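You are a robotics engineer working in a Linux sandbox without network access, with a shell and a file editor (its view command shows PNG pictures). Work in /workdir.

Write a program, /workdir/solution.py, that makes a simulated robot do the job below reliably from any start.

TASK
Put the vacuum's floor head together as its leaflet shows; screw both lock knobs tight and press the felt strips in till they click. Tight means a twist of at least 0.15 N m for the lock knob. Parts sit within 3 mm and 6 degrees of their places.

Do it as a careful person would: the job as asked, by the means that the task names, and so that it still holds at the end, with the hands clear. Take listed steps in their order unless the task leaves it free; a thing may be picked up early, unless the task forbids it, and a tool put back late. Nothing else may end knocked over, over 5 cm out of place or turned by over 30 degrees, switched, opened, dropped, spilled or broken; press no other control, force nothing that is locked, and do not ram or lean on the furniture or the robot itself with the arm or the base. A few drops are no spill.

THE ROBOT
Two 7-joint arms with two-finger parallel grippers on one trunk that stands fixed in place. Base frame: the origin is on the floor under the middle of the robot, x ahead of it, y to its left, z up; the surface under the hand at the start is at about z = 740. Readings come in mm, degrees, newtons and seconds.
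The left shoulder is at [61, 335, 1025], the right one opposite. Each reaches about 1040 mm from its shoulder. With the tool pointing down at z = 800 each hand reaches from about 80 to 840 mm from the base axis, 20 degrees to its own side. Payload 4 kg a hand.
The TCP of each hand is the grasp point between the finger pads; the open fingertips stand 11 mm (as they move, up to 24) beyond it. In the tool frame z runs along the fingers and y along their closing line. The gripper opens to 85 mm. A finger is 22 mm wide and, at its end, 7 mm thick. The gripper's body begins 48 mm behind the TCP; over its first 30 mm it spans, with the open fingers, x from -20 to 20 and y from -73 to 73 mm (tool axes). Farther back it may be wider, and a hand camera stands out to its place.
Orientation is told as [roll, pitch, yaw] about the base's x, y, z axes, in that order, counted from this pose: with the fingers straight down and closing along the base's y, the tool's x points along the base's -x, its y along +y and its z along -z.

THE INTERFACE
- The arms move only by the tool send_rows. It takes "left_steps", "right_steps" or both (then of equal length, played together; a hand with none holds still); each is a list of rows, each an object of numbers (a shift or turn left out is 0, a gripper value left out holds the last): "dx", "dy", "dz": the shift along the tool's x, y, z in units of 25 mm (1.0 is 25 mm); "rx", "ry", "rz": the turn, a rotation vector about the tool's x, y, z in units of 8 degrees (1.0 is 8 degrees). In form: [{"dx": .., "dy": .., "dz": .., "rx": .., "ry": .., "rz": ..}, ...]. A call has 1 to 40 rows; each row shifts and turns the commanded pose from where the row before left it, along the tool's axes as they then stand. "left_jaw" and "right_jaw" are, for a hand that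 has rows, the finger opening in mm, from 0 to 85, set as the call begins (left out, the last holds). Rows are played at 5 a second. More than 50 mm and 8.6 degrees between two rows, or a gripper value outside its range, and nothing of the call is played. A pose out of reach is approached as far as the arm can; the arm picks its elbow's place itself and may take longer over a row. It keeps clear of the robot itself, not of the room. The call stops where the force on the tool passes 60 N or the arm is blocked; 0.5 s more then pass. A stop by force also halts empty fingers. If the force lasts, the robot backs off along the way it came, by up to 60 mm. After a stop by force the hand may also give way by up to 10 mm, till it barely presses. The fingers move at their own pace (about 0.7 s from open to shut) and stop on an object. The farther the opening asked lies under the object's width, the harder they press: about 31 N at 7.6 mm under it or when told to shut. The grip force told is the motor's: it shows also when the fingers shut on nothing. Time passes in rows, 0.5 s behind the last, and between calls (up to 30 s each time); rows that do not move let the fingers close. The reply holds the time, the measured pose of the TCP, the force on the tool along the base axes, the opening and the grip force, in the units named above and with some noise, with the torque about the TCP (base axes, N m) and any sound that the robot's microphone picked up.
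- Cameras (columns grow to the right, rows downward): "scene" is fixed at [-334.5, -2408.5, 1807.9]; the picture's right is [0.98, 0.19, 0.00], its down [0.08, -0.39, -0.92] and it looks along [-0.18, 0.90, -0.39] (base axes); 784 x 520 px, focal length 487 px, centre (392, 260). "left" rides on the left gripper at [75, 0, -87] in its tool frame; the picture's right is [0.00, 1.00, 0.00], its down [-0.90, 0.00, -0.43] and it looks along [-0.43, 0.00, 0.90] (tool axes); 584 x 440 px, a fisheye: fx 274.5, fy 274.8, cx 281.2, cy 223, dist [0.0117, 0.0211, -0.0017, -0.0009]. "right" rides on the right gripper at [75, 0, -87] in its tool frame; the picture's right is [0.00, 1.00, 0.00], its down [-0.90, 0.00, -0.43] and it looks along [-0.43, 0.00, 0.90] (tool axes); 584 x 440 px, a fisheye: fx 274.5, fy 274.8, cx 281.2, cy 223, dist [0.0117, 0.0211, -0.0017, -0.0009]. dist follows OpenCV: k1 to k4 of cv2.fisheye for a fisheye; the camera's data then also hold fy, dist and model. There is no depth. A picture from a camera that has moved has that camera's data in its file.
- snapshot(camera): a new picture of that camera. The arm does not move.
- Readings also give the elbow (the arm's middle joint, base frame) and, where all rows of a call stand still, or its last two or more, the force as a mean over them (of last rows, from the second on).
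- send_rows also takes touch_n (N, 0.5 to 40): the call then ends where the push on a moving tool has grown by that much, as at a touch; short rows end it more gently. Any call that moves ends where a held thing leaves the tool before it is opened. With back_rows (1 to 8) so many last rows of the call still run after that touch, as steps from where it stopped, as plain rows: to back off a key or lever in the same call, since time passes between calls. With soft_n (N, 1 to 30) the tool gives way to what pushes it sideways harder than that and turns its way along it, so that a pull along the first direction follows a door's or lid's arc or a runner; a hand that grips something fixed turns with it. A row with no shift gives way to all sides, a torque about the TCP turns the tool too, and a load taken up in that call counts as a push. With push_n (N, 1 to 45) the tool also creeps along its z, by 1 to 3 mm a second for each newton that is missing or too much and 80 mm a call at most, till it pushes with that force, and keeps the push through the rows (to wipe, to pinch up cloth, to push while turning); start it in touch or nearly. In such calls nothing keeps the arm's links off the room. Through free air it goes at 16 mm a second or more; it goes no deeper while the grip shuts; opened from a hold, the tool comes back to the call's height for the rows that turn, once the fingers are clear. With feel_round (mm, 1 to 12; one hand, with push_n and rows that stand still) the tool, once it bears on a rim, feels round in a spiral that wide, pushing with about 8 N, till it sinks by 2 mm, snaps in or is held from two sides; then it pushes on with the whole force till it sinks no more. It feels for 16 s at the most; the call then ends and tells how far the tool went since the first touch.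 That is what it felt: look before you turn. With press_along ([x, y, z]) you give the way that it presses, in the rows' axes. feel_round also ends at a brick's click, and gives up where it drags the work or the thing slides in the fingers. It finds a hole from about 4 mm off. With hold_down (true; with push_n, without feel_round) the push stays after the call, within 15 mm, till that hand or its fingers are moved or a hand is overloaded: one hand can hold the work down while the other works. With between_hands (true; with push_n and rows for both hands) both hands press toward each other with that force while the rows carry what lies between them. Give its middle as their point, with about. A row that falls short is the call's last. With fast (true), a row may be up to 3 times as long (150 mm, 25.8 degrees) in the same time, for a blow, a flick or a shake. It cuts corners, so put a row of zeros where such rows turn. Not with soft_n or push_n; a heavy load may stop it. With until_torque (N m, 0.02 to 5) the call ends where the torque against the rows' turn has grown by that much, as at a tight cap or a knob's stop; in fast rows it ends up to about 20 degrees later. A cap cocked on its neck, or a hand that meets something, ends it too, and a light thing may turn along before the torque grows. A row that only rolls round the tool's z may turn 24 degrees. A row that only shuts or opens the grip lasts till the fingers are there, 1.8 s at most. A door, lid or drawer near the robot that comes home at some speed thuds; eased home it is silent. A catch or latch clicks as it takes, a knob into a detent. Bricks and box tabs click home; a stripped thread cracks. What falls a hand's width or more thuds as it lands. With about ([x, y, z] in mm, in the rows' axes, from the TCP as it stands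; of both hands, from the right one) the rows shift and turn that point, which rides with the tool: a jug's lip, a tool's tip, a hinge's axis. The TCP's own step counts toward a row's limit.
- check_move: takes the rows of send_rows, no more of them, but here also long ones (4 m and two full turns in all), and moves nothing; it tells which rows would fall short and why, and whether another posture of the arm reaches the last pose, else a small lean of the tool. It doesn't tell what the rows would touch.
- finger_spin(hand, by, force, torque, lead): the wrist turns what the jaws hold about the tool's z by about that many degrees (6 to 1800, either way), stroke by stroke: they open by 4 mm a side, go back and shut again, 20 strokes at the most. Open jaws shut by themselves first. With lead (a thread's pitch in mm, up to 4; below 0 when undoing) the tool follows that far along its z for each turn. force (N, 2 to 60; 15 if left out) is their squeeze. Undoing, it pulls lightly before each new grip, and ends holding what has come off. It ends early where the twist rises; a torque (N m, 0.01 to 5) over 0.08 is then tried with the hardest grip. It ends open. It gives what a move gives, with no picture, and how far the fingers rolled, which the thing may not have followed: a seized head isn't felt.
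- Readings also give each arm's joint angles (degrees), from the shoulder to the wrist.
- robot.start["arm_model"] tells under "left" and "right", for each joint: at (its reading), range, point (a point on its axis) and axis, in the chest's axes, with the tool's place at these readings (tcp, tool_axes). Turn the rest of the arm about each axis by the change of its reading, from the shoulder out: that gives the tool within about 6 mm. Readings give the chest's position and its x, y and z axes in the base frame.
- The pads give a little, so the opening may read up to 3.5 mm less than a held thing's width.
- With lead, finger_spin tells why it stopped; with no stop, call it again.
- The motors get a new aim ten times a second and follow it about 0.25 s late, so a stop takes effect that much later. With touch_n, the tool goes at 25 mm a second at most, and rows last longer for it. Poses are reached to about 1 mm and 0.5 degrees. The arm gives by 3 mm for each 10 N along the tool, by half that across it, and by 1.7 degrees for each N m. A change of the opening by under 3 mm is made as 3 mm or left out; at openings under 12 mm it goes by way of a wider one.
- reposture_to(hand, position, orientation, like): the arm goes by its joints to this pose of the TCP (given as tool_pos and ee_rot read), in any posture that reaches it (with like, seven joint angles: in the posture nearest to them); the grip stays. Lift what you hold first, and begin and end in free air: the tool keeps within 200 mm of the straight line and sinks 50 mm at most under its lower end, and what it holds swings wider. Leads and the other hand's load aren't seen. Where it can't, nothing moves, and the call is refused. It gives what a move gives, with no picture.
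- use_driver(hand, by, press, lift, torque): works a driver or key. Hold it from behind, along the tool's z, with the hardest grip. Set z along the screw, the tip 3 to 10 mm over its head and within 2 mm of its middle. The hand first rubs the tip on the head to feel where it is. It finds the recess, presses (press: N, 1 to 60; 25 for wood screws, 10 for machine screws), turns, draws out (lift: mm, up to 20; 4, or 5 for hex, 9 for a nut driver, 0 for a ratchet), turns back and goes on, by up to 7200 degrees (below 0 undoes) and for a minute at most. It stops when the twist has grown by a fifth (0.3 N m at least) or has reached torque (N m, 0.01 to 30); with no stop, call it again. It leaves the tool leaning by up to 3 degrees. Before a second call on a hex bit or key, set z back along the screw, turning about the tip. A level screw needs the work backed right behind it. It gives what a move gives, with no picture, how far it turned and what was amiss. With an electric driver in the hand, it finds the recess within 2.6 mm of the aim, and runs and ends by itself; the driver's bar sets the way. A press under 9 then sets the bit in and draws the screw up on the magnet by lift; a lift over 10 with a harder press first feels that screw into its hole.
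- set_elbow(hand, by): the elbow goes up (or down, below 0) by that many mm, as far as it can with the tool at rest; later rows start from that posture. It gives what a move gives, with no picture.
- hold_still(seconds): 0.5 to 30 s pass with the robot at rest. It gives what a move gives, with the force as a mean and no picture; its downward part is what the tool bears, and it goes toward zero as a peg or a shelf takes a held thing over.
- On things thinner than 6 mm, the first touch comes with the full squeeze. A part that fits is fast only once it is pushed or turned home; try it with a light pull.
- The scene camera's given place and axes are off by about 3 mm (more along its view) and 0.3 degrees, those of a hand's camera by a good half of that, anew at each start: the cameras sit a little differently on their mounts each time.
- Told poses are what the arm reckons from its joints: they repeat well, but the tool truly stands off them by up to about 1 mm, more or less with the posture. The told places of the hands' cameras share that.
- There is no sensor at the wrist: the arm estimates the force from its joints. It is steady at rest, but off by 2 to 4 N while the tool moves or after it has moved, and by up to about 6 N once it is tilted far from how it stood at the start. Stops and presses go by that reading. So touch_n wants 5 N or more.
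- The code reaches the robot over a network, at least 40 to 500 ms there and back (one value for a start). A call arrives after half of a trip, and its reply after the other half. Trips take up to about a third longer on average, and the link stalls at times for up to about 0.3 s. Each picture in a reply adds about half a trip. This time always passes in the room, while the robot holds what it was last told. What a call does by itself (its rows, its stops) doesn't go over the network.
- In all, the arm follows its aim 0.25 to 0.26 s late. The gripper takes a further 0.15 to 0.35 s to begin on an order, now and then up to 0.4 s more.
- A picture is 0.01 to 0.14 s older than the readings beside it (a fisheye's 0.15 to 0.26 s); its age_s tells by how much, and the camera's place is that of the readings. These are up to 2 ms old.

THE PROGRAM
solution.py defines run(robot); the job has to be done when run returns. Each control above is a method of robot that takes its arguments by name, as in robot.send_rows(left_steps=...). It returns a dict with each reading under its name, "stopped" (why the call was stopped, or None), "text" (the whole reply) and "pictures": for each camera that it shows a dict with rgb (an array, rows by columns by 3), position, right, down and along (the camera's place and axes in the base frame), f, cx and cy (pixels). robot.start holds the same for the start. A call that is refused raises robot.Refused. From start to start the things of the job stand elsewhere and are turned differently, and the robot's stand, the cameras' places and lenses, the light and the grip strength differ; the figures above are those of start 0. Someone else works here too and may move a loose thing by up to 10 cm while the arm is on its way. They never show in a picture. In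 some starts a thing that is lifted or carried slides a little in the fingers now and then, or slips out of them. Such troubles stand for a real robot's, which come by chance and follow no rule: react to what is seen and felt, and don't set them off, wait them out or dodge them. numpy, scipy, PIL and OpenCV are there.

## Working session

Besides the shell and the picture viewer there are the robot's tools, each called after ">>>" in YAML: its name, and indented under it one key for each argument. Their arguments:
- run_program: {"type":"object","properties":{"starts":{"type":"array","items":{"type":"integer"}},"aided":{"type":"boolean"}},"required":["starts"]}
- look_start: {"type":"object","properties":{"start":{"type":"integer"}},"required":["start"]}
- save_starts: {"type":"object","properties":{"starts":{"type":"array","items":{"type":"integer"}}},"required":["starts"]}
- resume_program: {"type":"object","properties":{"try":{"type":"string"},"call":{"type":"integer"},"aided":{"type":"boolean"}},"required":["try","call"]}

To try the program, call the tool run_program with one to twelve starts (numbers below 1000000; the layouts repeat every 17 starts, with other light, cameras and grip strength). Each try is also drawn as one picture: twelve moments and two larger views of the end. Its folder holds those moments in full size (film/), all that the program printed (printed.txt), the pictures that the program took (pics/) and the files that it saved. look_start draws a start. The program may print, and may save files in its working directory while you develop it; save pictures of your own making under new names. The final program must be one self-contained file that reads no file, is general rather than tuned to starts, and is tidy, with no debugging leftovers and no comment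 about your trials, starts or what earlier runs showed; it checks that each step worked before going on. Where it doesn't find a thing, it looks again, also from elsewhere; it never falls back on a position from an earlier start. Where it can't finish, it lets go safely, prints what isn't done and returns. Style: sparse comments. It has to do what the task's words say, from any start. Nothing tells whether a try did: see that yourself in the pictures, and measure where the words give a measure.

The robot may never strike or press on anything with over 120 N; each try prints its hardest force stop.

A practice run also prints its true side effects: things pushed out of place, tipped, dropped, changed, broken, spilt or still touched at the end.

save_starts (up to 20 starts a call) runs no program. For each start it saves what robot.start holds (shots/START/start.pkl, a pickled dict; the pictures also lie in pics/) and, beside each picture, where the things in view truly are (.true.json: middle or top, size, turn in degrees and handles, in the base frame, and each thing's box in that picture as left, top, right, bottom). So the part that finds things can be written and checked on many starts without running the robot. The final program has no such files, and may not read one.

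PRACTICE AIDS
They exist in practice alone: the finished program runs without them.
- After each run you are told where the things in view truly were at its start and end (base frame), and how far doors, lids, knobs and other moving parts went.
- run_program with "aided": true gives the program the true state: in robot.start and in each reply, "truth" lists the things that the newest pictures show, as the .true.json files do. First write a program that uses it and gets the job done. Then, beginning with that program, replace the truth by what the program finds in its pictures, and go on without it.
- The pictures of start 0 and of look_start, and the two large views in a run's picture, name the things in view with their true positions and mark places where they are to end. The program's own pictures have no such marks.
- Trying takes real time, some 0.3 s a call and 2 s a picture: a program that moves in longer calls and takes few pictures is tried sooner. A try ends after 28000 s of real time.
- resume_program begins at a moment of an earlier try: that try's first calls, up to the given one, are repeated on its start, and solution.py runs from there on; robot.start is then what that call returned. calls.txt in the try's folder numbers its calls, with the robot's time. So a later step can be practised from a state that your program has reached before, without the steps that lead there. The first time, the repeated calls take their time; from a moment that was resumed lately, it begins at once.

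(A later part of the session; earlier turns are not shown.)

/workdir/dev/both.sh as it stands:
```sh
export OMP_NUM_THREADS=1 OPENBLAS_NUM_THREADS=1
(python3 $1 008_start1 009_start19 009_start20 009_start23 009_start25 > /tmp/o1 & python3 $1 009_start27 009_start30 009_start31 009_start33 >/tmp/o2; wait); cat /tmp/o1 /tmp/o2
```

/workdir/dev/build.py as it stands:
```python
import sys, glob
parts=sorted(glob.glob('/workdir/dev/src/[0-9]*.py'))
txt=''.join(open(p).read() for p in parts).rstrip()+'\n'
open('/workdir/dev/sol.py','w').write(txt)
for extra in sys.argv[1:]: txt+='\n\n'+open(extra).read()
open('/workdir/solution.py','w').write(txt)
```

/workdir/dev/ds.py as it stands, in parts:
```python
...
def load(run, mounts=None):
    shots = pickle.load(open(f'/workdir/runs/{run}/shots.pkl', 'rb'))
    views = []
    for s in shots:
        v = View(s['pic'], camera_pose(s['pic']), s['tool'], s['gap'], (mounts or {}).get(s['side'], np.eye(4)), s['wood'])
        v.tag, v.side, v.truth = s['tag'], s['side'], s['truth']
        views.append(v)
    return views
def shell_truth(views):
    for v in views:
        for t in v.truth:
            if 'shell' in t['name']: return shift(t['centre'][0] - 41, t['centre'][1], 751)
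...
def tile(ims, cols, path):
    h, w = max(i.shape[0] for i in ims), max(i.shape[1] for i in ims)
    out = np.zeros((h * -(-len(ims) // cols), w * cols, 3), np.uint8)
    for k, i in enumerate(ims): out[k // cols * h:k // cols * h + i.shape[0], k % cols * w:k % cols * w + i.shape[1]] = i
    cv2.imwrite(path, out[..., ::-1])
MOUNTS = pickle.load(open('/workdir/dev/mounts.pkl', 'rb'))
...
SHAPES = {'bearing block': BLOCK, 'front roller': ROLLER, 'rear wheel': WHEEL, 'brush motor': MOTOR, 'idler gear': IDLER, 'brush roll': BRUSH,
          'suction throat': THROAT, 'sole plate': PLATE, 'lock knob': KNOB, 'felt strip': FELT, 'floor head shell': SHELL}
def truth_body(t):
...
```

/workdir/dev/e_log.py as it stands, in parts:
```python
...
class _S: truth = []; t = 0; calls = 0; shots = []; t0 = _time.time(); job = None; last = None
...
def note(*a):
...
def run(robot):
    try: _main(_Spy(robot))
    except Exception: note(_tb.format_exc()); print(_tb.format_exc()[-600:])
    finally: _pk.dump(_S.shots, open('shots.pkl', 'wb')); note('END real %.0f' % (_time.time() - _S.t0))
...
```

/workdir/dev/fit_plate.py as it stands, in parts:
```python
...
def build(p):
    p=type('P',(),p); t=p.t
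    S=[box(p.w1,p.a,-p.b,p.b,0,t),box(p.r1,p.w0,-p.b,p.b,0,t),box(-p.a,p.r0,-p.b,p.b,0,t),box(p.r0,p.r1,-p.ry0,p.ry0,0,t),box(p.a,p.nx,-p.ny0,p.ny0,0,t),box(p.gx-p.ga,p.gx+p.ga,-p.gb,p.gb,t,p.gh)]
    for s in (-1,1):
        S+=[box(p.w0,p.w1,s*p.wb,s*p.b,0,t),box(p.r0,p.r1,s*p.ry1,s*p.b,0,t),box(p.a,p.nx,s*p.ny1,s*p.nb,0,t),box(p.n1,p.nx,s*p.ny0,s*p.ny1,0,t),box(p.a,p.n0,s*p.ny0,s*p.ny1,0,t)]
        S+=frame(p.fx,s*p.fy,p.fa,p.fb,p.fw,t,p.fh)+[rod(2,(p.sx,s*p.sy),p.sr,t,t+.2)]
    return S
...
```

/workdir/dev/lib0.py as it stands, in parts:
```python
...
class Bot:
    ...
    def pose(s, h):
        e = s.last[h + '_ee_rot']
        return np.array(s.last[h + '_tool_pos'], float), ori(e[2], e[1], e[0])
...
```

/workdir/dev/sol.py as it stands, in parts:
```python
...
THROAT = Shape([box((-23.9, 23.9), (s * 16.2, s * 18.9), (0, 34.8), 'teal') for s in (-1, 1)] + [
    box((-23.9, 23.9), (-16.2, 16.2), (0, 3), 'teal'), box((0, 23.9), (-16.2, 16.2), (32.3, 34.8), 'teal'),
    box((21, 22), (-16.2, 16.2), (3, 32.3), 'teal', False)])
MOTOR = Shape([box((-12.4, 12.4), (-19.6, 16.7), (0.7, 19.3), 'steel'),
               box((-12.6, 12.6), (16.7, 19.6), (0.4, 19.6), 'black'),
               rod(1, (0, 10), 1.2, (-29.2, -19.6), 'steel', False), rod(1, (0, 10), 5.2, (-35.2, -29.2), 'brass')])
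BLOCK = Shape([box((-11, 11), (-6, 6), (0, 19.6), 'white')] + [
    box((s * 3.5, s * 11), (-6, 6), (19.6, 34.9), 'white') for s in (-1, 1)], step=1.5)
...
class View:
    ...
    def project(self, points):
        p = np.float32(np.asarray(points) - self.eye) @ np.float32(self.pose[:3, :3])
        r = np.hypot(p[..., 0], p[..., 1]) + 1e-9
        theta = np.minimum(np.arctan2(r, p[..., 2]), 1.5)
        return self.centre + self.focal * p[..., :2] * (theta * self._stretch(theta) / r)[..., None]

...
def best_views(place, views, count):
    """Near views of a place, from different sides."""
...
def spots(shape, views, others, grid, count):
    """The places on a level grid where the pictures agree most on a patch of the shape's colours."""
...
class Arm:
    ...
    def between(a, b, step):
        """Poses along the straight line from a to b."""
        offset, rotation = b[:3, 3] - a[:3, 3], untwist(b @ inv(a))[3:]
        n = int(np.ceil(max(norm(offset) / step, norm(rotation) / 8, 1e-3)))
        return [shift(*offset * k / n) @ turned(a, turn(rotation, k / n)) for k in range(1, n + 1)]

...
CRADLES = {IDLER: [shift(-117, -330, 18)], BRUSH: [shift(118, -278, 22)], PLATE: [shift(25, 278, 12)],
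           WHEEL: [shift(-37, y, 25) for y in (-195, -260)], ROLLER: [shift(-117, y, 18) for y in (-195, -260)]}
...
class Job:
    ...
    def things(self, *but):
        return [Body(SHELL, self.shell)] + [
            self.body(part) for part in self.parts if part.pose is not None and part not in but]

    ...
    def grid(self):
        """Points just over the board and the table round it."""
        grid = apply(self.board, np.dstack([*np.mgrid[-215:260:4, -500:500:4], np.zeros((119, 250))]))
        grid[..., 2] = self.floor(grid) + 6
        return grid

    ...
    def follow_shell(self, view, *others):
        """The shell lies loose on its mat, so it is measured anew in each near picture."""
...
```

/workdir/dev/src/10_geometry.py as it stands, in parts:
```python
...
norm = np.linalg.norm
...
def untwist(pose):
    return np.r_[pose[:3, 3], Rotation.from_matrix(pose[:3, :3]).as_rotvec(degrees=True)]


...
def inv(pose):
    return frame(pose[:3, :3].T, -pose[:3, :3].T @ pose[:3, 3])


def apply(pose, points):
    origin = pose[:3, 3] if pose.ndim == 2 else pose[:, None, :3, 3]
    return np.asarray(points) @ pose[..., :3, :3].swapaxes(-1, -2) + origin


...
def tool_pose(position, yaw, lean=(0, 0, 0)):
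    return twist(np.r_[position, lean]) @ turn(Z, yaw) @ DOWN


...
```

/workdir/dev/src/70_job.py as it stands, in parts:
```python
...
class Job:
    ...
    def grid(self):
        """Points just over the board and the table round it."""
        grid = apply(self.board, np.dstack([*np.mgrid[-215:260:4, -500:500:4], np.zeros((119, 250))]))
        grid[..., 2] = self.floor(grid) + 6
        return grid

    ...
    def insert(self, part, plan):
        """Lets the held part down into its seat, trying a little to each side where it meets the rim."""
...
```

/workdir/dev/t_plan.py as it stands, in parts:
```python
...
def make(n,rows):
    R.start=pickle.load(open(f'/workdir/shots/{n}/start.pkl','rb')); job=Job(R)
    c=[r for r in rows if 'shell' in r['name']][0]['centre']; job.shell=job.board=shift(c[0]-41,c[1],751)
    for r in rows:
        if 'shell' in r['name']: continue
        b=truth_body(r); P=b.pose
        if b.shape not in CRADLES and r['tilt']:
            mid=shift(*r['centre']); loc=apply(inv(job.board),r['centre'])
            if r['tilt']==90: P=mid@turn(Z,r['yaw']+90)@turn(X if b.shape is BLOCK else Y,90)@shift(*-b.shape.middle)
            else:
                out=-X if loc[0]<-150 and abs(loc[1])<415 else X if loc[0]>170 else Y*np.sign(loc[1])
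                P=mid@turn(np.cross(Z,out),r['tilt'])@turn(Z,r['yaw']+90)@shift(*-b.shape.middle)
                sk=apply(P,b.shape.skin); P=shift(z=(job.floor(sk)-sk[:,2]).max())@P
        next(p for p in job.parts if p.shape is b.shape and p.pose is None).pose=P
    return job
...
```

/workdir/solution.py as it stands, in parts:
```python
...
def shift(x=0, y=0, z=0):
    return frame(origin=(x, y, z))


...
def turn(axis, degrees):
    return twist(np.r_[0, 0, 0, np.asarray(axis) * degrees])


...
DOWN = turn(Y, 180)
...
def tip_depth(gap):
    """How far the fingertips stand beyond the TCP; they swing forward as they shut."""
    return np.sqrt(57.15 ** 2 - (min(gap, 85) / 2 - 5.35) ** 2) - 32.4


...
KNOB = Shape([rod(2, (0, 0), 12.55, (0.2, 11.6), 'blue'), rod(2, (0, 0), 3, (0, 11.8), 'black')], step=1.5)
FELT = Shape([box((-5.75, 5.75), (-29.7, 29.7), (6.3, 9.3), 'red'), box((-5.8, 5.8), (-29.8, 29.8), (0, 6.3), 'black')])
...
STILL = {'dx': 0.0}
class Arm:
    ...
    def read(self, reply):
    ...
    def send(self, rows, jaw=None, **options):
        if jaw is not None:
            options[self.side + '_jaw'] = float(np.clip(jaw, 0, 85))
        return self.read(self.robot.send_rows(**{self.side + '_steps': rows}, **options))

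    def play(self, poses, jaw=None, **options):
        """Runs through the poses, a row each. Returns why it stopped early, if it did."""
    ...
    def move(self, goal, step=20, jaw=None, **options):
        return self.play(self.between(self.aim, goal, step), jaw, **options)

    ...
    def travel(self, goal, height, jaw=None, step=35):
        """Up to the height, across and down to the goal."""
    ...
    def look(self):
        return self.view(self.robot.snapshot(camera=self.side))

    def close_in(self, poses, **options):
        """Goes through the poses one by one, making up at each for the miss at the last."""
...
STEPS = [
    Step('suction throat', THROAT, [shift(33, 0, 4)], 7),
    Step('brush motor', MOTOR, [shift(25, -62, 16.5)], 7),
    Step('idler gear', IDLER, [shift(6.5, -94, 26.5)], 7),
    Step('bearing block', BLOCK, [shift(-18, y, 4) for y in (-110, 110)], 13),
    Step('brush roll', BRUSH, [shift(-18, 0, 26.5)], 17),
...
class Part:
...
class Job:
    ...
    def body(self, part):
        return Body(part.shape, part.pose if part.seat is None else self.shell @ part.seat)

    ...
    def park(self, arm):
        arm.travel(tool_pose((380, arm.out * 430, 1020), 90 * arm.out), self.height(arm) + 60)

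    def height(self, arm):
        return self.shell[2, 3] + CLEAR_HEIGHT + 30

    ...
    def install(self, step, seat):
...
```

```bash
cd /workdir/dev; cat > mkresume.py <<'E'
import sys, base64
# usage: mkresume.py state.pkl body.py  -> builds solution.py that restores the job and calls _go(job, state)
state=base64.b64encode(open(sys.argv[1],'rb').read()).decode()
open('/tmp/e_resume.py','w').write('''
import base64 as _b64
_STATE = _pk.loads(_b64.b64decode(%r))
def _restore(robot):
    job = Job.__new__(Job); _S.job = job; job.robot = robot; job.arms = []
    for d in _STATE['arms']:
        a = Arm.__new__(Arm); a.__dict__.update(d); a.robot = robot; job.arms.append(a)
    job.parts = [Part(step) for step in STEPS for _ in step.seats]
    for p, d in zip(job.parts, _STATE['parts']): p.__dict__.update(d)
    job.shell, job.board = _STATE['shell'], _STATE['board']
    job.working = next(a for a in job.arms if a.side == _STATE['working'])
    job.__dict__.update(_STATE.get('more', {}))
    r = robot.hold_still(seconds=0.5)
    for a in job.arms: a.read(r)
    return job
def _main(robot): _go(_restore(robot))
def _go(job):
    for k, step in enumerate(STEPS):
        for j, seat in enumerate(step.seats):
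            if (k, j) >= (_STATE['step'], _STATE['seat']): job.install(step, seat)
    for arm in job.arms: job.park(arm)
'''%state+(open(sys.argv[2]).read() if len(sys.argv)>2 else ''))
import subprocess; subprocess.run(['python3','/workdir/dev/build.py','/workdir/dev/e_log.py','/tmp/e_resume.py'])
E
cat > /tmp/x1.py <<'E'
def _go(job):
    L, R = job.arms
    job.working = L; L.aim = L.pose
    felts = [p for p in job.parts if p.shape is FELT]
    for p in felts:
        if p.seat is None: p.seat = STEPS[-1].seats[1]
    def brief(a): return a.pose[:3, 3], a.force, a.torque, a.gap, a.squeeze
    for k, p in enumerate(sorted(felts, key=lambda p: -p.seat[1, 3])):
        top = job.shell @ p.seat @ shift(z=9.3)
        goal = top @ shift(z=tip_depth(0)) @ turn(Z, 90) @ DOWN
        L.travel(shift(z=10) @ goal, job.height(L), jaw=0)
        L.move(shift(z=-2) @ goal, 1, touch_n=6); note('touch', (L.pose - goal)[2, 3], brief(L))
        if k == 0:
            for i in range(14):
                L.play([shift(z=-1) @ L.aim] * 4); note('step', (L.pose - goal)[2, 3], (L.aim - goal)[2, 3], brief(L))
                if L.force[2] > 42: break
        else:
            for f in (15, 25, 35, 44):
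                r = L.send([STILL] * 5, push_n=f); note('push', f, (L.pose - goal)[2, 3], brief(L), r['text'][-200:])
        L.aim = L.pose; L.move(shift(z=12) @ goal, 4)
        L.move(shift(z=-2) @ goal, 1, touch_n=6); note('touch again', (L.pose - goal)[2, 3], brief(L))
        L.travel(shift(z=40) @ goal, 0, jaw=85); L.look(); note('felt', p, job.shell @ p.seat)
    p = max((p for p in job.parts if p.shape is KNOB), key=lambda p: p.seat[1, 3])
    goal = job.shell @ p.seat @ shift(z=4 + tip_depth(25.4)) @ turn(Z, 90) @ DOWN
    L.travel(shift(z=15) @ goal, job.height(L), jaw=36); L.close_in([shift(z=d) @ goal for d in (8, 3, 0)])
    for t in (0.22, 0.22):
        r = L.read(job.robot.finger_spin(hand='left', by=720, lead=1.0, torque=t)); note('spin', brief(L), r['stopped'], [k for k in r if not k.startswith(('left', 'right'))]); L.look(); note('knob', p, job.shell @ p.seat)
    L.aim = L.pose; L.move(shift(z=40) @ L.aim); job.park(L)
E
python3 mkresume.py /workdir/runs/010_start7/state_552.pkl /tmp/x1.py; tail -5 /workdir/runs/010_start7/calls.txt
```

```text
576 1338.0 s send_rows
577 1339.8 s send_rows
578 1339.8 s snapshot
579 1346.5 s send_rows
580 1347.5 s send_rows
```

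>>> resume_program:
  try: "runs/010_start7"
  call: 578
  aided: true

```text
start 7: the program ran to its end; ended at 1424 s after 43 calls; force stops 0; side effects: none; picture: runs/011_start7/film.png
truly, at the start (base frame, mm): bearing block middle [432.0, 351.0, 766.0], turned 164.0 degrees; front roller middle [432.0, -135.0, 769.0], turned -90.0 degrees; rear wheel middle [512.0, -135.0, 776.0], turned -90.0 degrees; bearing block middle [412.0, -94.0, 766.0], turned 81.0 degrees; front roller middle [432.0, -200.0, 769.0], turned -90.0 degrees; rear wheel middle [512.0, -200.0, 776.0], turned -90.0 degrees; brush motor middle [521.0, -330.0, 759.0], turned -80.0 degrees; idler gear middle [432.0, -270.0, 769.0], turned -90.0 degrees; brush roll middle [667.0, -218.0, 773.0], turned -90.0 degrees; suction throat middle [578.0, -319.0, 766.0], turned -2.0 degrees; sole plate middle [601.0, 338.0, 769.0], turned -90.0 degrees; lock knob middle [488.0, 358.0, 755.0], turned -5.0 degrees; felt strip middle [424.0, 182.0, 754.0], turned -42.0 degrees; lock knob middle [579.0, -226.0, 755.0], turned 89.0 degrees; felt strip middle [443.0, 445.0, 754.0], turned 54.0 degrees; floor head shell middle [590.0, 60.0, 778.0], turned -90.0 degrees
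truly, at the end (base frame, mm): bearing block middle [532.0, 171.0, 772.0], turned 90.0 degrees; front roller middle [500.0, 131.0, 788.0], turned -90.0 degrees; rear wheel middle [640.0, 99.0, 786.0], turned -90.0 degrees; rear wheel middle [639.0, 23.0, 786.0], turned -90.0 degrees; brush roll middle [532.0, 62.0, 778.0], turned -90.0 degrees; sole plate middle [577.0, 61.0, 797.0], turned -90.0 degrees; lock knob middle [598.0, 161.0, 801.0], turned -61.0 degrees; felt strip middle [567.0, 3.0, 800.0], turned -91.0 degrees; felt strip middle [568.0, 119.0, 800.0], turned 89.0 degrees
```

```bash
cd /workdir/runs/011_start7; cut -c1-260 log.txt; cat printed.txt | tail -5
```

```text
#3 t1351 touch 0.10 ([567.2 119.5 829.7] [-0.2  1.   5.7] [0.1  0.18 0.22] 0.00 23.90)
#4 t1352 step 0.10 -3.00 ([567.1 119.6 829.7] [0.7 0.2 6.8] [0.08 0.16 0.23] 0.00 24.10)
#5 t1353 step 0.00 0.00 ([567.3 119.3 829.6] [-1.4  1.2  8.9] [0.1  0.15 0.23] 0.00 24.00)
#6 t1355 step -0.10 -1.00 ([567.3 119.4 829.5] [-0.3  0.4  9.3] [0.1  0.22 0.2 ] 0.00 24.00)
#7 t1356 step -0.10 -2.00 ([567.4 119.4 829.5] [-0.9  0.7 11. ] [0.1  0.21 0.21] 0.00 24.00)
#8 t1357 step -0.20 -3.00 ([567.4 119.3 829.4] [-1.5  0.8 12.6] [0.09 0.17 0.18] 0.00 23.90)
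#9 t1359 step -0.20 -4.00 ([567.5 119.3 829.4] [-1.9  1.2 14.4] [0.08 0.23 0.2 ] 0.00 24.50)
#10 t1360 step -0.30 -0.30 ([567.5 119.3 829.3] [-2.5  1.4 16. ] [0.12 0.23 0.23] 0.00 23.80)
#11 t1361 step -0.30 -1.30 ([567.6 119.2 829.3] [-3.   1.6 17.6] [0.15 0.25 0.25] 0.00 24.20)
#12 t1363 step -0.30 -2.30 ([567.6 119.2 829.3] [-3.   1.6 17.6] [0.13 0.24 0.23] 0.00 23.80)
#13 t1364    reply send_rows ['heard: snap']
#13 t1364 step -1.50 -3.30 ([567.2 119.3 828.1] [-3.6  1.  18.1] [0.29 0.31 0.17] 0.00 23.60)
#14 t1365 step -1.50 -4.30 ([567.3 119.2 828.1] [-5.   1.5 19.9] [0.25 0.33 0.16] 0.00 23.60)
#15 t1367 step -1.50 -5.30 ([567.3 119.3 828.1] [-4.   0.9 21. ] [0.29 0.33 0.16] 0.00 23.90)
#16 t1368 step -1.60 -1.60 ([567.3 119.2 828. ] [-4.4  1.1 22.6] [0.3  0.33 0.15] 0.00 24.20)
#17 t1370 step -1.60 -2.60 ([567.4 119.2 828. ] [-5.   1.2 24.2] [0.3  0.35 0.15] 0.00 24.20)
#19 t1372 touch again -1.20 ([567.6 119.3 828.4] [ 1.4 -1.2  4. ] [0.19 0.28 0.15] 0.00 23.80)
#21 t1373 felt felt strip @[567.4 119.4 795.8] y-0.4 err[0.38 0.35 0.45] dyaw 0.6 tilt 0/0 true[567, 119, 800]
#23 t1379 touch 0.20 ([566.    3.8 829.8] [-0.7  0.5 -0.1] [ 0.05 -0.02  0.13] 0.00 23.90)
#24 t1381    reply send_rows ['heard: snap']
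#24 t1381 push 15 -1.40 ([565.8   4.3 828.2] [-5.2  4.6 15.1] [0.08 0.08 0.17] 0.00 23.80) 9, 1442.9]
left joints allow a turn about the tool's z of: [150.0, -270.0]
chest position: [-0.3, 0.1, 1024.9]
chest axes: [[1.0, 0.0, 0.0004], [0.0, 1.0, -0.0001], [-0.0004, 0.0001, 1.0]]
heard: snap
#25 t1382 push 25 -1.60 ([565.9   4.2 828. ] [-8.9  7.  25.7] [0.15 0.17 0.19] 0.00 24.10) [97.9, -353.9, 1442.9]
left joints allow a turn about the tool's z of: [150.0, -270.0]
chest position: [-0.9, 0.3, 1024.9]
chest axes: [[1.0, 0.0, 0.0007], [0.0, 1.0, -0.0001], [-0.0007, 0.0001, 1.0]]
#26 t1384 push 35 -1.70 ([566.    4.1 827.9] [-12.    9.2  34.8] [0.19 0.22 0.2 ] 0.00 23.80) [97.9, -353.9, 1442.9]
left joints allow a turn about the tool's z of: [150.0, -270.0]
chest position: [-1.1, 0.4, 1024.9]
chest axes: [[1.0, 0.0, 0.0009], [0.0, 1.0, -0.0002], [-0.0009, 0.0002, 1.0]]
#27 t1386 push 44 -1.80 ([566.2   4.  827.8] [-15.1  11.3  43.9] [0.29 0.33 0.22] 0.00 24.10) [97.9, -353.9, 1442.9]
left joints allow a turn about the tool's z of: [150.0, -270.0]
chest position: [-1.3, 0.4, 1024.9]
chest axes: [[1.0, 0.0, 0.0012], [0.0, 1.0, -0.0002], [-0.0012, 0.0002, 1.0]]
#29 t1388 touch again -1.70 ([566.4   3.4 827.9] [-8.2  4.9 25. ] [0.36 0.21 0.15] 0.00 23.30)
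#33 t1390 felt felt strip @[566.5   3.4 795.8] y-0.4 err[-0.48  0.36  0.45] dyaw 0.6 tilt 0/0 true[567, 3, 800]
#38 t1408    reply finger_spin ['fingers rolled: 2.0', 'strokes: 2', 'stopped: the twist at the wrist rose to the torque asked for']
#38 t1408    stop  the twist at the wrist rose to the torque asked for
#38 t1408 spin ([598.7 161.3 824.3] [-0.3  0.  -0.4] [ 0.08 -0.16  0.07] 38.40 0.00) the twist at the wrist rose to the torque asked for ['stopped', 'text', 't', 'chest position', 'chest axes', 'fingers rolled', 'strokes', 'truth', 'pictures']
#39 t1408 knob lock knob @[598.7 161.1 795.8] y-0.4 err[0.7  0.12 0.7 ] dyaw -31.4 tilt 0/0 true[598, 161, 801]
#40 t1419    reply finger_spin ['fingers rolled: 1.0', 'strokes: 2', 'stopped: the twist at the wrist rose to the torque asked for']
#40 t1419    stop  the twist at the wrist rose to the torque asked for
#40 t1419 spin ([598.7 161.4 824.4] [-0.4 -0.9  0.4] [ 0.22 -0.1  -0.01] 38.40 0.00) the twist at the wrist rose to the torque asked for ['stopped', 'text', 't', 'chest position', 'chest axes', 'fingers rolled', 'strokes', 'truth', 'pictures']
#41 t1419 knob lock knob @[598.7 161.1 795.8] y-0.4 err[0.7  0.12 0.7 ] dyaw -29.4 tilt 0/0 true[598, 161, 801]
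#43 t1424 END real 1388
```

```bash
cd /workdir/dev
cat > /tmp/x1.py <<'E'
def _go(job):
    L, R = job.arms
    job.working = L; L.aim = L.pose
    felts = [p for p in job.parts if p.shape is FELT]
    for p in felts:
        if p.seat is None: p.seat = STEPS[-1].seats[1]
    def brief(a): return a.pose[:3, 3], a.force, a.torque, a.gap, a.squeeze
    keep = job.shell
    base = job.shell @ shift(17, 0, 43 + 30) @ DOWN
    for yaw in (90, 180):
      for d in ((0, 0, 60), (0, 0, -12), (40, 0, 0), (-40, 0, 0), (0, 40, 0), (0, -40, 0)):
        g = tool_pose(base[:3, 3] + (0, 0, 25), yaw)
        L.travel(shift(*d) @ g, g[2, 3] - 20, jaw=85); L.play(L.between(L.aim, g, 20) + [g])
        for k in range(2):
            job.shell = keep; v = L.look(); note(yaw, d, k, untwist(inv(g) @ v.tool)); job.follow_shell(v)
            if k == 0: L.read(job.robot.hold_still(seconds=1.5))
    job.shell = keep
    p = max((p for p in job.parts if p.shape is KNOB), key=lambda p: p.seat[1, 3])
    goal = job.shell @ p.seat @ shift(z=4 + tip_depth(25.4)) @ turn(Z, 90) @ DOWN
    L.travel(shift(z=15) @ goal, job.height(L), jaw=36); L.close_in([shift(z=d) @ goal for d in (8, 3, 0)])
    for t in (0.15, 0.22, 0.3, 0.4, 0.5, 0.65, 0.8, 1.0):
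        r = L.read(job.robot.finger_spin(hand='left', by=180, lead=1.0, torque=t)); note('spin', t, brief(L)); L.look(); note('knob', p, job.shell @ p.seat, [(x['centre'], x['yaw']) for x in _S.truth if 'plate' in x['name']])
    L.aim = L.pose; L.move(shift(z=40) @ L.aim); job.park(L)
E
python3 mkresume.py /workdir/runs/010_start7/state_552.pkl /tmp/x1.py
```

```text
(no output)
```

>>> resume_program:
  try: "runs/010_start7"
  call: 578
  aided: true

```text
start 7: the program ran to its end; ended at 1573 s after 83 calls; force stops 0; side effects: none; picture: runs/012_start7/film.png
truly, at the start (base frame, mm): bearing block middle [432.0, 351.0, 766.0], turned 164.0 degrees; front roller middle [432.0, -135.0, 769.0], turned -90.0 degrees; rear wheel middle [512.0, -135.0, 776.0], turned -90.0 degrees; bearing block middle [412.0, -94.0, 766.0], turned 81.0 degrees; front roller middle [432.0, -200.0, 769.0], turned -90.0 degrees; rear wheel middle [512.0, -200.0, 776.0], turned -90.0 degrees; brush motor middle [521.0, -330.0, 759.0], turned -80.0 degrees; idler gear middle [432.0, -270.0, 769.0], turned -90.0 degrees; brush roll middle [667.0, -218.0, 773.0], turned -90.0 degrees; suction throat middle [578.0, -319.0, 766.0], turned -2.0 degrees; sole plate middle [601.0, 338.0, 769.0], turned -90.0 degrees; lock knob middle [488.0, 358.0, 755.0], turned -5.0 degrees; felt strip middle [424.0, 182.0, 754.0], turned -42.0 degrees; lock knob middle [579.0, -226.0, 755.0], turned 89.0 degrees; felt strip middle [443.0, 445.0, 754.0], turned 54.0 degrees; floor head shell middle [590.0, 60.0, 778.0], turned -90.0 degrees
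truly, at the end (base frame, mm): front roller middle [499.0, 157.0, 788.0], turned -105.0 degrees; rear wheel middle [626.0, 89.0, 786.0], turned -105.0 degrees; front roller middle [462.0, 22.0, 788.0], turned -106.0 degrees; rear wheel middle [605.0, 16.0, 786.0], turned -106.0 degrees; brush roll middle [512.0, 82.0, 778.0], turned -106.0 degrees; sole plate middle [555.0, 69.0, 797.0], turned -106.0 degrees; lock knob middle [602.0, 160.0, 801.0], turned -96.0 degrees; felt strip middle [530.0, 15.0, 801.0], turned -106.0 degrees; lock knob middle [548.0, -33.0, 801.0], turned 176.0 degrees; felt strip middle [574.0, 110.0, 803.0], turned 106.0 degrees
```

```bash
cd /workdir/runs/012_start7; cut -c1-200 log.txt | sed 's/err\[.*//' | head -90; grep knob log.txt | sed 's/.*dyaw/dyaw/'
```

```text
#4 t1348 90 (0 0 60) 0 [ 0.46 -1.03 -0.45  0.06 -0.29 -0.31]
#4 t1348 shell [ 0.47  0.2  -0.06  0.03 -0.04 -0.12] 0.67 @[550.4  61.7 752.7] y-0.5 
#6 t1351 90 (0 0 60) 1 [ 0.37 -1.13 -0.54  0.07 -0.29 -0.33]
#6 t1351 shell [-0.04  0.18 -0.27  0.02 -0.04 -0.09] 0.69 @[549.9  61.7 752.5] y-0.5 
#9 t1353 90 (0 0 -12) 0 [ 0.37 -1.02 -0.75  0.06 -0.29 -0.33]
#9 t1353 shell [-0.16  0.26 -0.34  0.02 -0.04 -0.09] 0.68 @[549.8  61.7 752.5] y-0.5 
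#11 t1355 90 (0 0 -12) 1 [ 0.37 -1.13 -0.84  0.07 -0.29 -0.33]
#11 t1355 shell [ 0.02  0.26 -0.25  0.03 -0.04 -0.11] 0.68 @[550.   61.7 752.6] y-0.5 
#14 t1358 90 (40 0 0) 0 [-0.03 -0.78 -0.54  0.1  -0.29 -0.33]
#14 t1358 shell [ 0.14  0.46 -0.2   0.04 -0.01 -0.08] 0.67 @[550.1  61.9 752.6] y-0.5 
#16 t1361 90 (40 0 0) 1 [-0.03 -0.93 -0.34  0.07 -0.29 -0.33]
#16 t1361 shell [-0.01  0.25 -0.25  0.02 -0.03 -0.11] 0.68 @[549.9  61.7 752.5] y-0.5 
#19 t1364 90 (-40 0 0) 0 [-0.06 -1.46 -0.37  0.02 -0.3  -0.32]
#19 t1364 shell [ 0.44  1.04 -0.68  0.05 -0.04 -0.07] 0.67 @[550.4  62.5 752.1] y-0.5 
#21 t1366 90 (-40 0 0) 1 [ 0.06 -1.33 -0.45  0.07 -0.29 -0.32]
#21 t1366 shell [-0.02  0.19 -0.26  0.03 -0.04 -0.1 ] 0.69 @[549.9  61.7 752.5] y-0.5 
#24 t1370 90 (0 40 0) 0 [ 0.3  -1.   -1.    0.05 -0.33 -0.33]
#24 t1370 shell [-0.09  0.44 -0.56  0.01 -0.04 -0.11] 0.68 @[549.9  61.9 752.2] y-0.5 
#26 t1372 90 (0 40 0) 1 [ 0.27 -1.03 -0.94  0.07 -0.29 -0.33]
#26 t1372 shell [-0.    0.2  -0.29  0.04 -0.04 -0.08] 0.67 @[550.   61.7 752.5] y-0.5 
#29 t1375 90 (0 -40 0) 0 [ 0.83 -0.87 -0.59  0.08 -0.25 -0.32]
#29 t1375 shell [ 0.12  0.56 -0.4   0.06 -0.03 -0.05] 0.68 @[550.1  62.  752.4] y-0.5 
#31 t1378 90 (0 -40 0) 1 [ 0.88 -0.96 -0.43  0.09 -0.28 -0.32]
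#31 t1378 shell [-0.03  0.22 -0.24  0.03 -0.04 -0.07] 0.69 @[549.9  61.7 752.6] y-0.5 
#34 t1383 180 (0 0 60) 0 [ 1.88 -0.51 -0.7  -0.1   0.05  0.09]
#34 t1383 shell [-0.55 -0.14 -0.32  0.01 -0.09 -0.12] 0.72 @[549.4  61.3 752.5] y-0.5 
#36 t1385 180 (0 0 60) 1 [ 1.92 -0.3  -0.97 -0.12  0.08  0.1 ]
#36 t1385 shell [-0.33 -0.09 -0.28 -0.   -0.1  -0.13] 0.72 @[549.6  61.4 752.5] y-0.6 
#39 t1388 180 (0 0 -12) 0 [ 1.32 -0.53 -0.47 -0.11  0.08  0.12]
#39 t1388 shell [-0.14  0.04 -0.05  0.02 -0.1  -0.12] 0.73 @[549.8  61.5 752.7] y-0.6 
#41 t1390 180 (0 0 -12) 1 [ 1.3  -0.54 -0.39 -0.11  0.06  0.13]
#41 t1390 shell [-0.39  0.16 -0.16  0.01 -0.09 -0.15] 0.73 @[549.6  61.6 752.6] y-0.6 
#44 t1393 180 (40 0 0) 0 [ 1.68 -0.5  -0.92 -0.13  0.12  0.12]
#44 t1393 shell [-0.2   0.05  0.1   0.01 -0.07 -0.18] 0.72 @[549.7  61.5 752.9] y-0.6 
#46 t1396 180 (40 0 0) 1 [ 1.61 -0.43 -0.98 -0.11  0.07  0.12]
#46 t1396 shell [-0.39  0.16 -0.16 -0.   -0.09 -0.18] 0.72 @[549.6  61.6 752.6] y-0.6 
#49 t1399 180 (-40 0 0) 0 [ 1.32 -0.96 -0.45 -0.1   0.01  0.12]
#49 t1399 shell [-0.34  0.05 -0.46  0.   -0.1  -0.11] 0.73 @[549.6  61.5 752.3] y-0.5 
#51 t1401 180 (-40 0 0) 1 [ 1.31 -0.85 -0.78 -0.11  0.07  0.13]
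#51 t1401 shell [-0.38  0.1  -0.13  0.02 -0.08 -0.13] 0.72 @[549.6  61.6 752.7] y-0.6 
#54 t1404 180 (0 40 0) 0 [ 1.76 -0.2  -0.62 -0.08  0.04  0.14]
#54 t1404 shell [-0.46  0.33 -0.34 -0.01 -0.09 -0.14] 0.72 @[549.5  61.8 752.5] y-0.6 
#56 t1407 180 (0 40 0) 1 [ 1.93 -0.2  -0.86 -0.12  0.08  0.11]
#56 t1407 shell [-0.28  0.03 -0.2   0.01 -0.09 -0.13] 0.72 @[549.7  61.5 752.6] y-0.6 
#59 t1410 180 (0 -40 0) 0 [ 1.17 -0.45 -1.43 -0.15  0.11  0.1 ]
#59 t1410 shell [-0.33  0.31 -0.19  0.03 -0.1  -0.09] 0.71 @[549.6  61.8 752.6] y-0.5 
#61 t1412 180 (0 -40 0) 1 [ 1.16 -0.29 -1.34 -0.12  0.1   0.1 ]
#61 t1412 shell [-0.52  0.14 -0.1   0.02 -0.1  -0.12] 0.72 @[549.4  61.6 752.7] y-0.5 
#66 t1431    reply finger_spin ['fingers rolled: 2.0', 'strokes: 2', 'stopped: the twist at the wrist rose to the torque asked for']
#66 t1431    stop  the twist at the wrist rose to the torque asked for
#66 t1431 spin 0.15 ([597.9 162.  824.6] [0.7 0.2 0.1] [0.04 0.13 0.02] 38.40 0.00)
#67 t1431 knob lock knob @[598.7 161.1 795.8] y-0.4 
#68 t1442    reply finger_spin ['fingers rolled: 2.0', 'strokes: 2', 'stopped: the twist at the wrist rose to the torque asked for']
#68 t1442    stop  the twist at the wrist rose to the torque asked for
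#68 t1442 spin 0.22 ([597.8 162.1 824.7] [-0.1  1.1 -0.3] [0.02 0.05 0.02] 38.40 0.10)
#69 t1442 knob lock knob @[598.7 161.1 795.8] y-0.4 
#70 t1454    reply finger_spin ['fingers rolled: 2.0', 'strokes: 2', 'stopped: the twist at the wrist rose to the torque asked for']
#70 t1454    stop  the twist at the wrist rose to the torque asked for
#70 t1454 spin 0.30 ([597.9 162.2 824.8] [ 0.5  0.5 -1.1] [0.1  0.07 0.04] 38.40 0.20)
#71 t1454 knob lock knob @[598.7 161.1 795.8] y-0.4 
#72 t1466    reply finger_spin ['fingers rolled: 1.0', 'strokes: 2', 'stopped: the twist at the wrist rose to the torque asked for']
#72 t1466    stop  the twist at the wrist rose to the torque asked for
#72 t1466 spin 0.40 ([598.1 162.5 824.7] [-0.4  0.5  0.1] [-0.01  0.04  0.12] 38.40 0.10)
#73 t1466 knob lock knob @[598.7 161.1 795.8] y-0.4 
#74 t1509    reply finger_spin ['fingers rolled: 98.0', 'strokes: 6', 'stopped: the twist at the wrist rose to the torque asked for']
#74 t1509    stop  the twist at the wrist rose to the torque asked for
#74 t1509 spin 0.50 ([596.8 161.5 826.3] [ 0.5 -0.3  0.4] [0.07 0.02 0.1 ] 38.70 0.00)
#75 t1509 knob lock knob @[598.7 161.1 795.8] y-0.4 
#76 t1530    reply finger_spin ['fingers rolled: 180.0', 'strokes: 3']
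#76 t1530 spin 0.65 ([598.  160.  826.4] [ 0.5  0.2 -0.4] [-0.04  0.05  0.06] 38.70 0.00)
#77 t1530 knob lock knob @[598.7 161.1 795.8] y-0.4 
#78 t1550    reply finger_spin ['fingers rolled: 180.0', 'strokes: 3']
#78 t1550 spin 0.80 ([598.4 159.2 827.9] [ 0.2  1.2 -0.5] [-0.2   0.01  0.12] 38.70 0.10)
#79 t1550 knob lock knob @[598.7 161.1 795.8] y-0.4 
#80 t1569    reply finger_spin ['fingers rolled: 180.0', 'strokes: 3']
#80 t1569 spin 1.00 ([599.5 160.  827.9] [1.  0.9 0.1] [-0.08  0.07  0.07] 39.20 0.00)
#81 t1569 knob lock knob @[598.7 161.1 795.8] y-0.4 
#83 t1573 END real 387
dyaw -36.4 tilt 0/0 true[597, 162, 801] [([576.0, 61.0, 797.0], -91.0)]
dyaw -33.4 tilt 0/0 true[597, 162, 801] [([576.0, 61.0, 797.0], -91.0)]
dyaw -25.4 tilt 0/0 true[597, 162, 801] [([576.0, 61.0, 797.0], -91.0)]
dyaw -17.4 tilt 0/0 true[597, 162, 801] [([576.0, 61.0, 797.0], -91.0)]
dyaw -13.4 tilt 0/0 true[598, 160, 801] [([576.0, 60.0, 797.0], -91.0)]
dyaw -11.4 tilt 0/0 true[598, 160, 801] [([576.0, 60.0, 797.0], -91.0)]
dyaw -10.4 tilt 0/0 true[598, 160, 801] [([576.0, 60.0, 797.0], -91.0)]
dyaw 5.6 tilt 0/0 true[602, 160, 801] [([555.0, 69.0, 797.0], -106.0)]
```

```bash
cd /workdir/dev
sed -n 13,36p src/25_colours.py | cut -c1-110; cat > t_spots.py <<'E'
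from ds import *
sol.note=lambda *a:None
class R: pass
for run in sys.argv[1:]:
    vs=load(run,MOUNTS[run]); T=shell_truth(vs); n=int(run.split('start')[1])%17
    R.start=pickle.load(open(f'/workdir/shots/{n}/start.pkl','rb'))
    job=Job(R); job.shell=job.board=T@shift(z=.8)
    vs=[v for v in vs if v.tag in('cal','survey')]
    truth={(t['name'],tuple(t['centre'])):t for v in vs for t in v.truth}.values()
    truth=[t for t in truth if t['name'] in SHAPES and 'shell' not in t['name']]
    for t in truth:
        b=truth_body(t)
        if b.shape in CRADLES: next(p for p in job.parts if p.shape is b.shape and p.pose is None).pose=b.pose
    out=[]
    for shape,name in ((THROAT,'suction throat'),(KNOB,'lock knob'),(FELT,'felt strip'),(MOTOR,'brush motor'),(BLOCK,'bearing block')):
        sp=np.array(spots(shape,vs,job.things(),job.grid(),15))
        for t in truth:
            if t['name']==name:
                d=norm(sp[:,:2]-t['centre'][:2],axis=1); ok=np.nonzero(d<shape.radius*0.8+4)[0]
                out.append('%s:%s'%(name.split()[1][:3],'%d(%.0f)'%(ok[0],d[ok[0]]) if len(ok) else 'MISS'))
        if shape in (MOTOR,BLOCK): out.append(str(np.round(apply(inv(T),sp[:3])[:,:2]).astype(int).tolist()).replace(' ',''))
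    print(run,*out)
E
python3 build.py; sh both.sh t_spots.py
```

```text
               (0.29, 0.32, 1.08, -1.17, 14.3, -5.7, 4.4, -1.3, 0.8, 2.0)],
    'teal': [(0.61, -1.01, 0.27, -0.84, 3.1, 1.0, 29.8, -0.7, -0.3, 1.5),
             (0.39, -0.79, 0.14, -0.89, 4.5, 15.5, 13.3, -1.1, -1.4, 2.8)],
    'steel': [(0.64, -0.15, 0.28, -0.11, 38.2, 13.2, 30.5, 0.2, -0.2, 2.5),
              (0.36, 0.00, 0.00, -0.58, 23.2, 8.0, 8.1, 0.3, -0.9, 3.1)],
    'black': [(0.77, -0.06, 0.21, -1.60, 19.2, 10.7, 8.9, 0.2, -0.4, 2.1),
              (0.23, 0.18, 0.00, -1.42, 7.1, 0.5, 5.6, 0.3, 0.1, 1.7)],
    'brass': [(1, 0.14, -0.92, -0.32, 15.2, 2.4, 2.1, 1.9, -0.7, 2.8)],
    'white': [(0.85, -0.12, 0.21, 0.00, 33.3, 15.4, 23.7, 0.3, -2.1, 2.7),
              (0.15, -0.03, 0.10, -0.77, 19.0, 8.3, 15.6, -0.4, 0.4, 2.0)],
    'orange': [(0.56, 0.47, -0.66, -0.13, 19.7, 5.1, 4.5, 2.5, -1.1, 3.2),
               (0.44, 0.26, -0.27, -0.58, 10.0, 7.9, 4.4, 0.2, -1.0, 2.8)],
    'yellow': [(0.74, 0.04, -1.09, 0.05, 31.6, 2.1, 3.6, 2.1, -1.3, 4.0),
               (0.26, 0.09, -0.55, -0.47, 22.2, 2.1, 2.2, 2.0, -0.5, 3.2)],
    'blue': [(0.83, -0.63, 0.80, -0.02, 11.3, 20.2, 11.0, 0.0, 1.4, 3.9),
             (0.17, -0.27, 0.61, -0.89, 14.3, 10.0, 4.7, 1.3, 0.0, 2.4)],
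    'red': [(0.88, 1.00, 0.23, -0.15, 4.7, 4.2, 21.8, 1.4, 0.1, 3.5),
            (0.12, 0.44, 0.17, -0.94, 4.3, 2.5, 8.2, 0.1, -0.7, 1.6)],
    'brush': [(0.62, -0.11, 0.27, -1.21, 26.9, 1.6, 27.7, 0.3, 0.6, 1.6),
              (0.22, 0.66, 0.23, -0.68, 3.9, 13.2, 21.8, -0.9, 1.0, 2.0),
              (0.16, -0.01, 0.20, -1.70, 9.6, 2.9, 11.1, -0.7, -0.6, 2.9)],
}
ALIKE = [('white', 'steel', 'grey', 'mat'), ('brass', 'yellow'), ('brass', 'orange'), ('black', 'mat'),
         ('brush', 'black', 'mat'), ('brush', 'red'), ('brush', 'white', 'steel', 'grey')]
008_start1 thr:0(17) kno:1(1) kno:0(3) str:2(14) str:0(13) mot:1(8) [[-143,-92],[-147,-388],[-191,32]] blo:2(11) blo:0(1) [[-143,-92],[-147,-388],[-187,32]]
009_start19 thr:0(12) kno:0(2) kno:1(3) str:0(18) str:1(4) mot:0(8) [[57,-368],[-187,8],[237,148]] blo:2(3) blo:1(9) [[53,-368],[-183,8],[-171,108]]
009_start20 thr:0(13) kno:0(1) kno:1(1) str:0(3) str:1(16) mot:0(2) [[-135,-140],[-111,-20],[257,-184]] blo:1(2) blo:0(2) [[-111,-20],[-143,88],[-139,-144]]
009_start23 thr:0(18) kno:0(0) kno:1(2) str:0(12) str:2(11) mot:0(8) [[29,-292],[-215,148],[-211,120]] blo:2(2) blo:0(2) [[-151,184],[29,-292],[-171,220]]
009_start25 thr:0(15) kno:0(2) kno:1(2) str:0(16) str:1(19) mot:1(9) [[-107,116],[-155,-428],[-215,212]] blo:10(7) blo:0(4) [[-107,116],[-155,-428],[217,116]]
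009_start27 thr:0(5) kno:0(2) kno:1(2) str:1(8) str:0(15) mot:0(9) [[49,-412],[45,-168],[-215,108]] blo:0(2) blo:4(9) [[-159,-52],[49,-408],[209,108]]
009_start30 thr:0(10) kno:1(3) kno:0(2) str:0(13) str:2(17) mot:0(12) [[-63,-404],[-211,80],[-211,124]] blo:1(5) blo:4(1) [[-63,-404],[-155,-172],[229,28]]
009_start31 thr:0(8) kno:0(6) kno:1(5) str:0(13) str:1(13) mot:MISS [[-147,240],[-215,108],[-103,0]] blo:0(3) blo:1(3) [[-103,0],[-147,236],[213,56]]
009_start33 thr:0(17) kno:0(1) kno:1(1) str:2(24) str:0(16) mot:2(4) [[-127,-32],[-111,-156],[-59,-304]] blo:1(4) blo:0(1) [[-127,-32],[-111,-152],[-59,-304]]
```

```bash
cd /workdir/dev; python3 - <<'E'
p='src/25_colours.py'; s=open(p).read()
s=s.replace("ALIKE = [('white', 'steel', 'grey', 'mat'), ","ALIKE = [('white', 'steel', 'grey'), ('grey', 'mat'), ")
open(p,'w').write(s)
E
grep -n ALIKE t_gmm.py; sed -i "s/('white', 'steel', 'grey', 'mat'), /('white', 'steel', 'grey'), ('grey', 'mat'), /" t_gmm.py
sed -i 's/np.mgrid\[-215:260:4, -500:500:4\], np.zeros((119, 250))/np.mgrid[-200:260:4, -500:500:4], np.zeros((115, 250))/' src/70_job.py
python3 build.py; sh both.sh t_spots.py
cat > /tmp/v.py <<'E'
import sys; sys.path.insert(0,'/workdir/dev')
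from ds import *
ims=[]
for run,name,idx in (('009_start31','brush motor',0),('009_start25','bearing block',0),('009_start23','felt strip',0),('009_start33','felt strip',0)):
    vs=load(run,MOUNTS[run]); T=shell_truth(vs)
    ts=sorted({(t['name'],tuple(t['centre'])):t for v in vs for t in v.truth if t['name']==name}.values(),key=lambda t:-t['tilt']); c=np.array(ts[0]['centre'])
    far=best_views(c,[v for v in vs if v.tag in('cal','survey')],3); near=best_views(c,[v for v in vs if v.tag==name],3)
    for v in (far+[None]*3)[:3]+near:
        if v is None: ims.append(np.zeros((10,10,3),np.uint8)); continue
        uv=v.project(c); ims.append(cv2.resize(cv2.getRectSubPix(v.rgb,(110,110),(float(uv[0]),float(uv[1]))),None,fx=2,fy=2,interpolation=cv2.INTER_CUBIC))
tile(ims,6,'/workdir/pics/m.png')
E
python3 /tmp/v.py
```

```text
38:ALIKE = [('white', 'steel', 'grey', 'mat'), ('brass', 'yellow'), ('brass', 'orange'), ('black', 'mat'),
008_start1 thr:0(19) kno:1(4) kno:0(2) str:2(19) str:0(17) mot:2(7) [[-200,32],[-144,-92],[-144,-388]] blo:1(6) blo:0(2) [[-140,-92],[-192,32],[-144,-384]]
009_start19 thr:0(11) kno:0(1) kno:1(2) str:1(9) str:0(12) mot:1(3) [[-188,8],[52,-368],[236,148]] blo:1(2) blo:0(8) [[-184,8],[-172,108],[48,-368]]
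009_start20 thr:0(14) kno:1(2) kno:0(2) str:0(2) str:1(20) mot:1(3) [[-112,-20],[-136,-144],[256,-180]] blo:1(2) blo:0(3) [[-112,-20],[-144,88],[256,-188]]
009_start23 thr:0(18) kno:0(1) kno:1(2) str:0(16) str:2(16) mot:0(9) [[28,-292],[-152,184],[-172,220]] blo:1(1) blo:0(2) [[-152,184],[-172,220],[208,64]]
009_start25 thr:0(15) kno:0(2) kno:1(3) str:0(15) str:1(18) mot:2(10) [[-108,116],[-200,384],[-156,-428]] blo:1(8) blo:0(4) [[-108,116],[-200,384],[216,112]]
009_start27 thr:0(7) kno:0(1) kno:1(3) str:1(10) str:0(15) mot:0(9) [[48,-412],[-156,-48],[48,-168]] blo:0(2) blo:3(8) [[-160,-52],[44,-408],[208,108]]
009_start30 thr:0(15) kno:1(4) kno:0(2) str:0(13) str:2(13) mot:0(13) [[-64,-404],[-156,-172],[220,140]] blo:1(5) blo:4(2) [[-64,-404],[-156,-172],[228,32]]
009_start31 thr:0(9) kno:0(7) kno:1(6) str:0(16) str:2(13) mot:3(14) [[-148,240],[-104,0],[236,-232]] blo:0(4) blo:1(1) [[-104,0],[-148,240],[212,56]]
009_start33 thr:0(17) kno:0(1) kno:1(2) str:3(17) str:0(12) mot:2(5) [[-128,-32],[-112,-156],[-60,-308]] blo:1(4) blo:0(2) [[-128,-32],[-112,-152],[-60,-308]]
```

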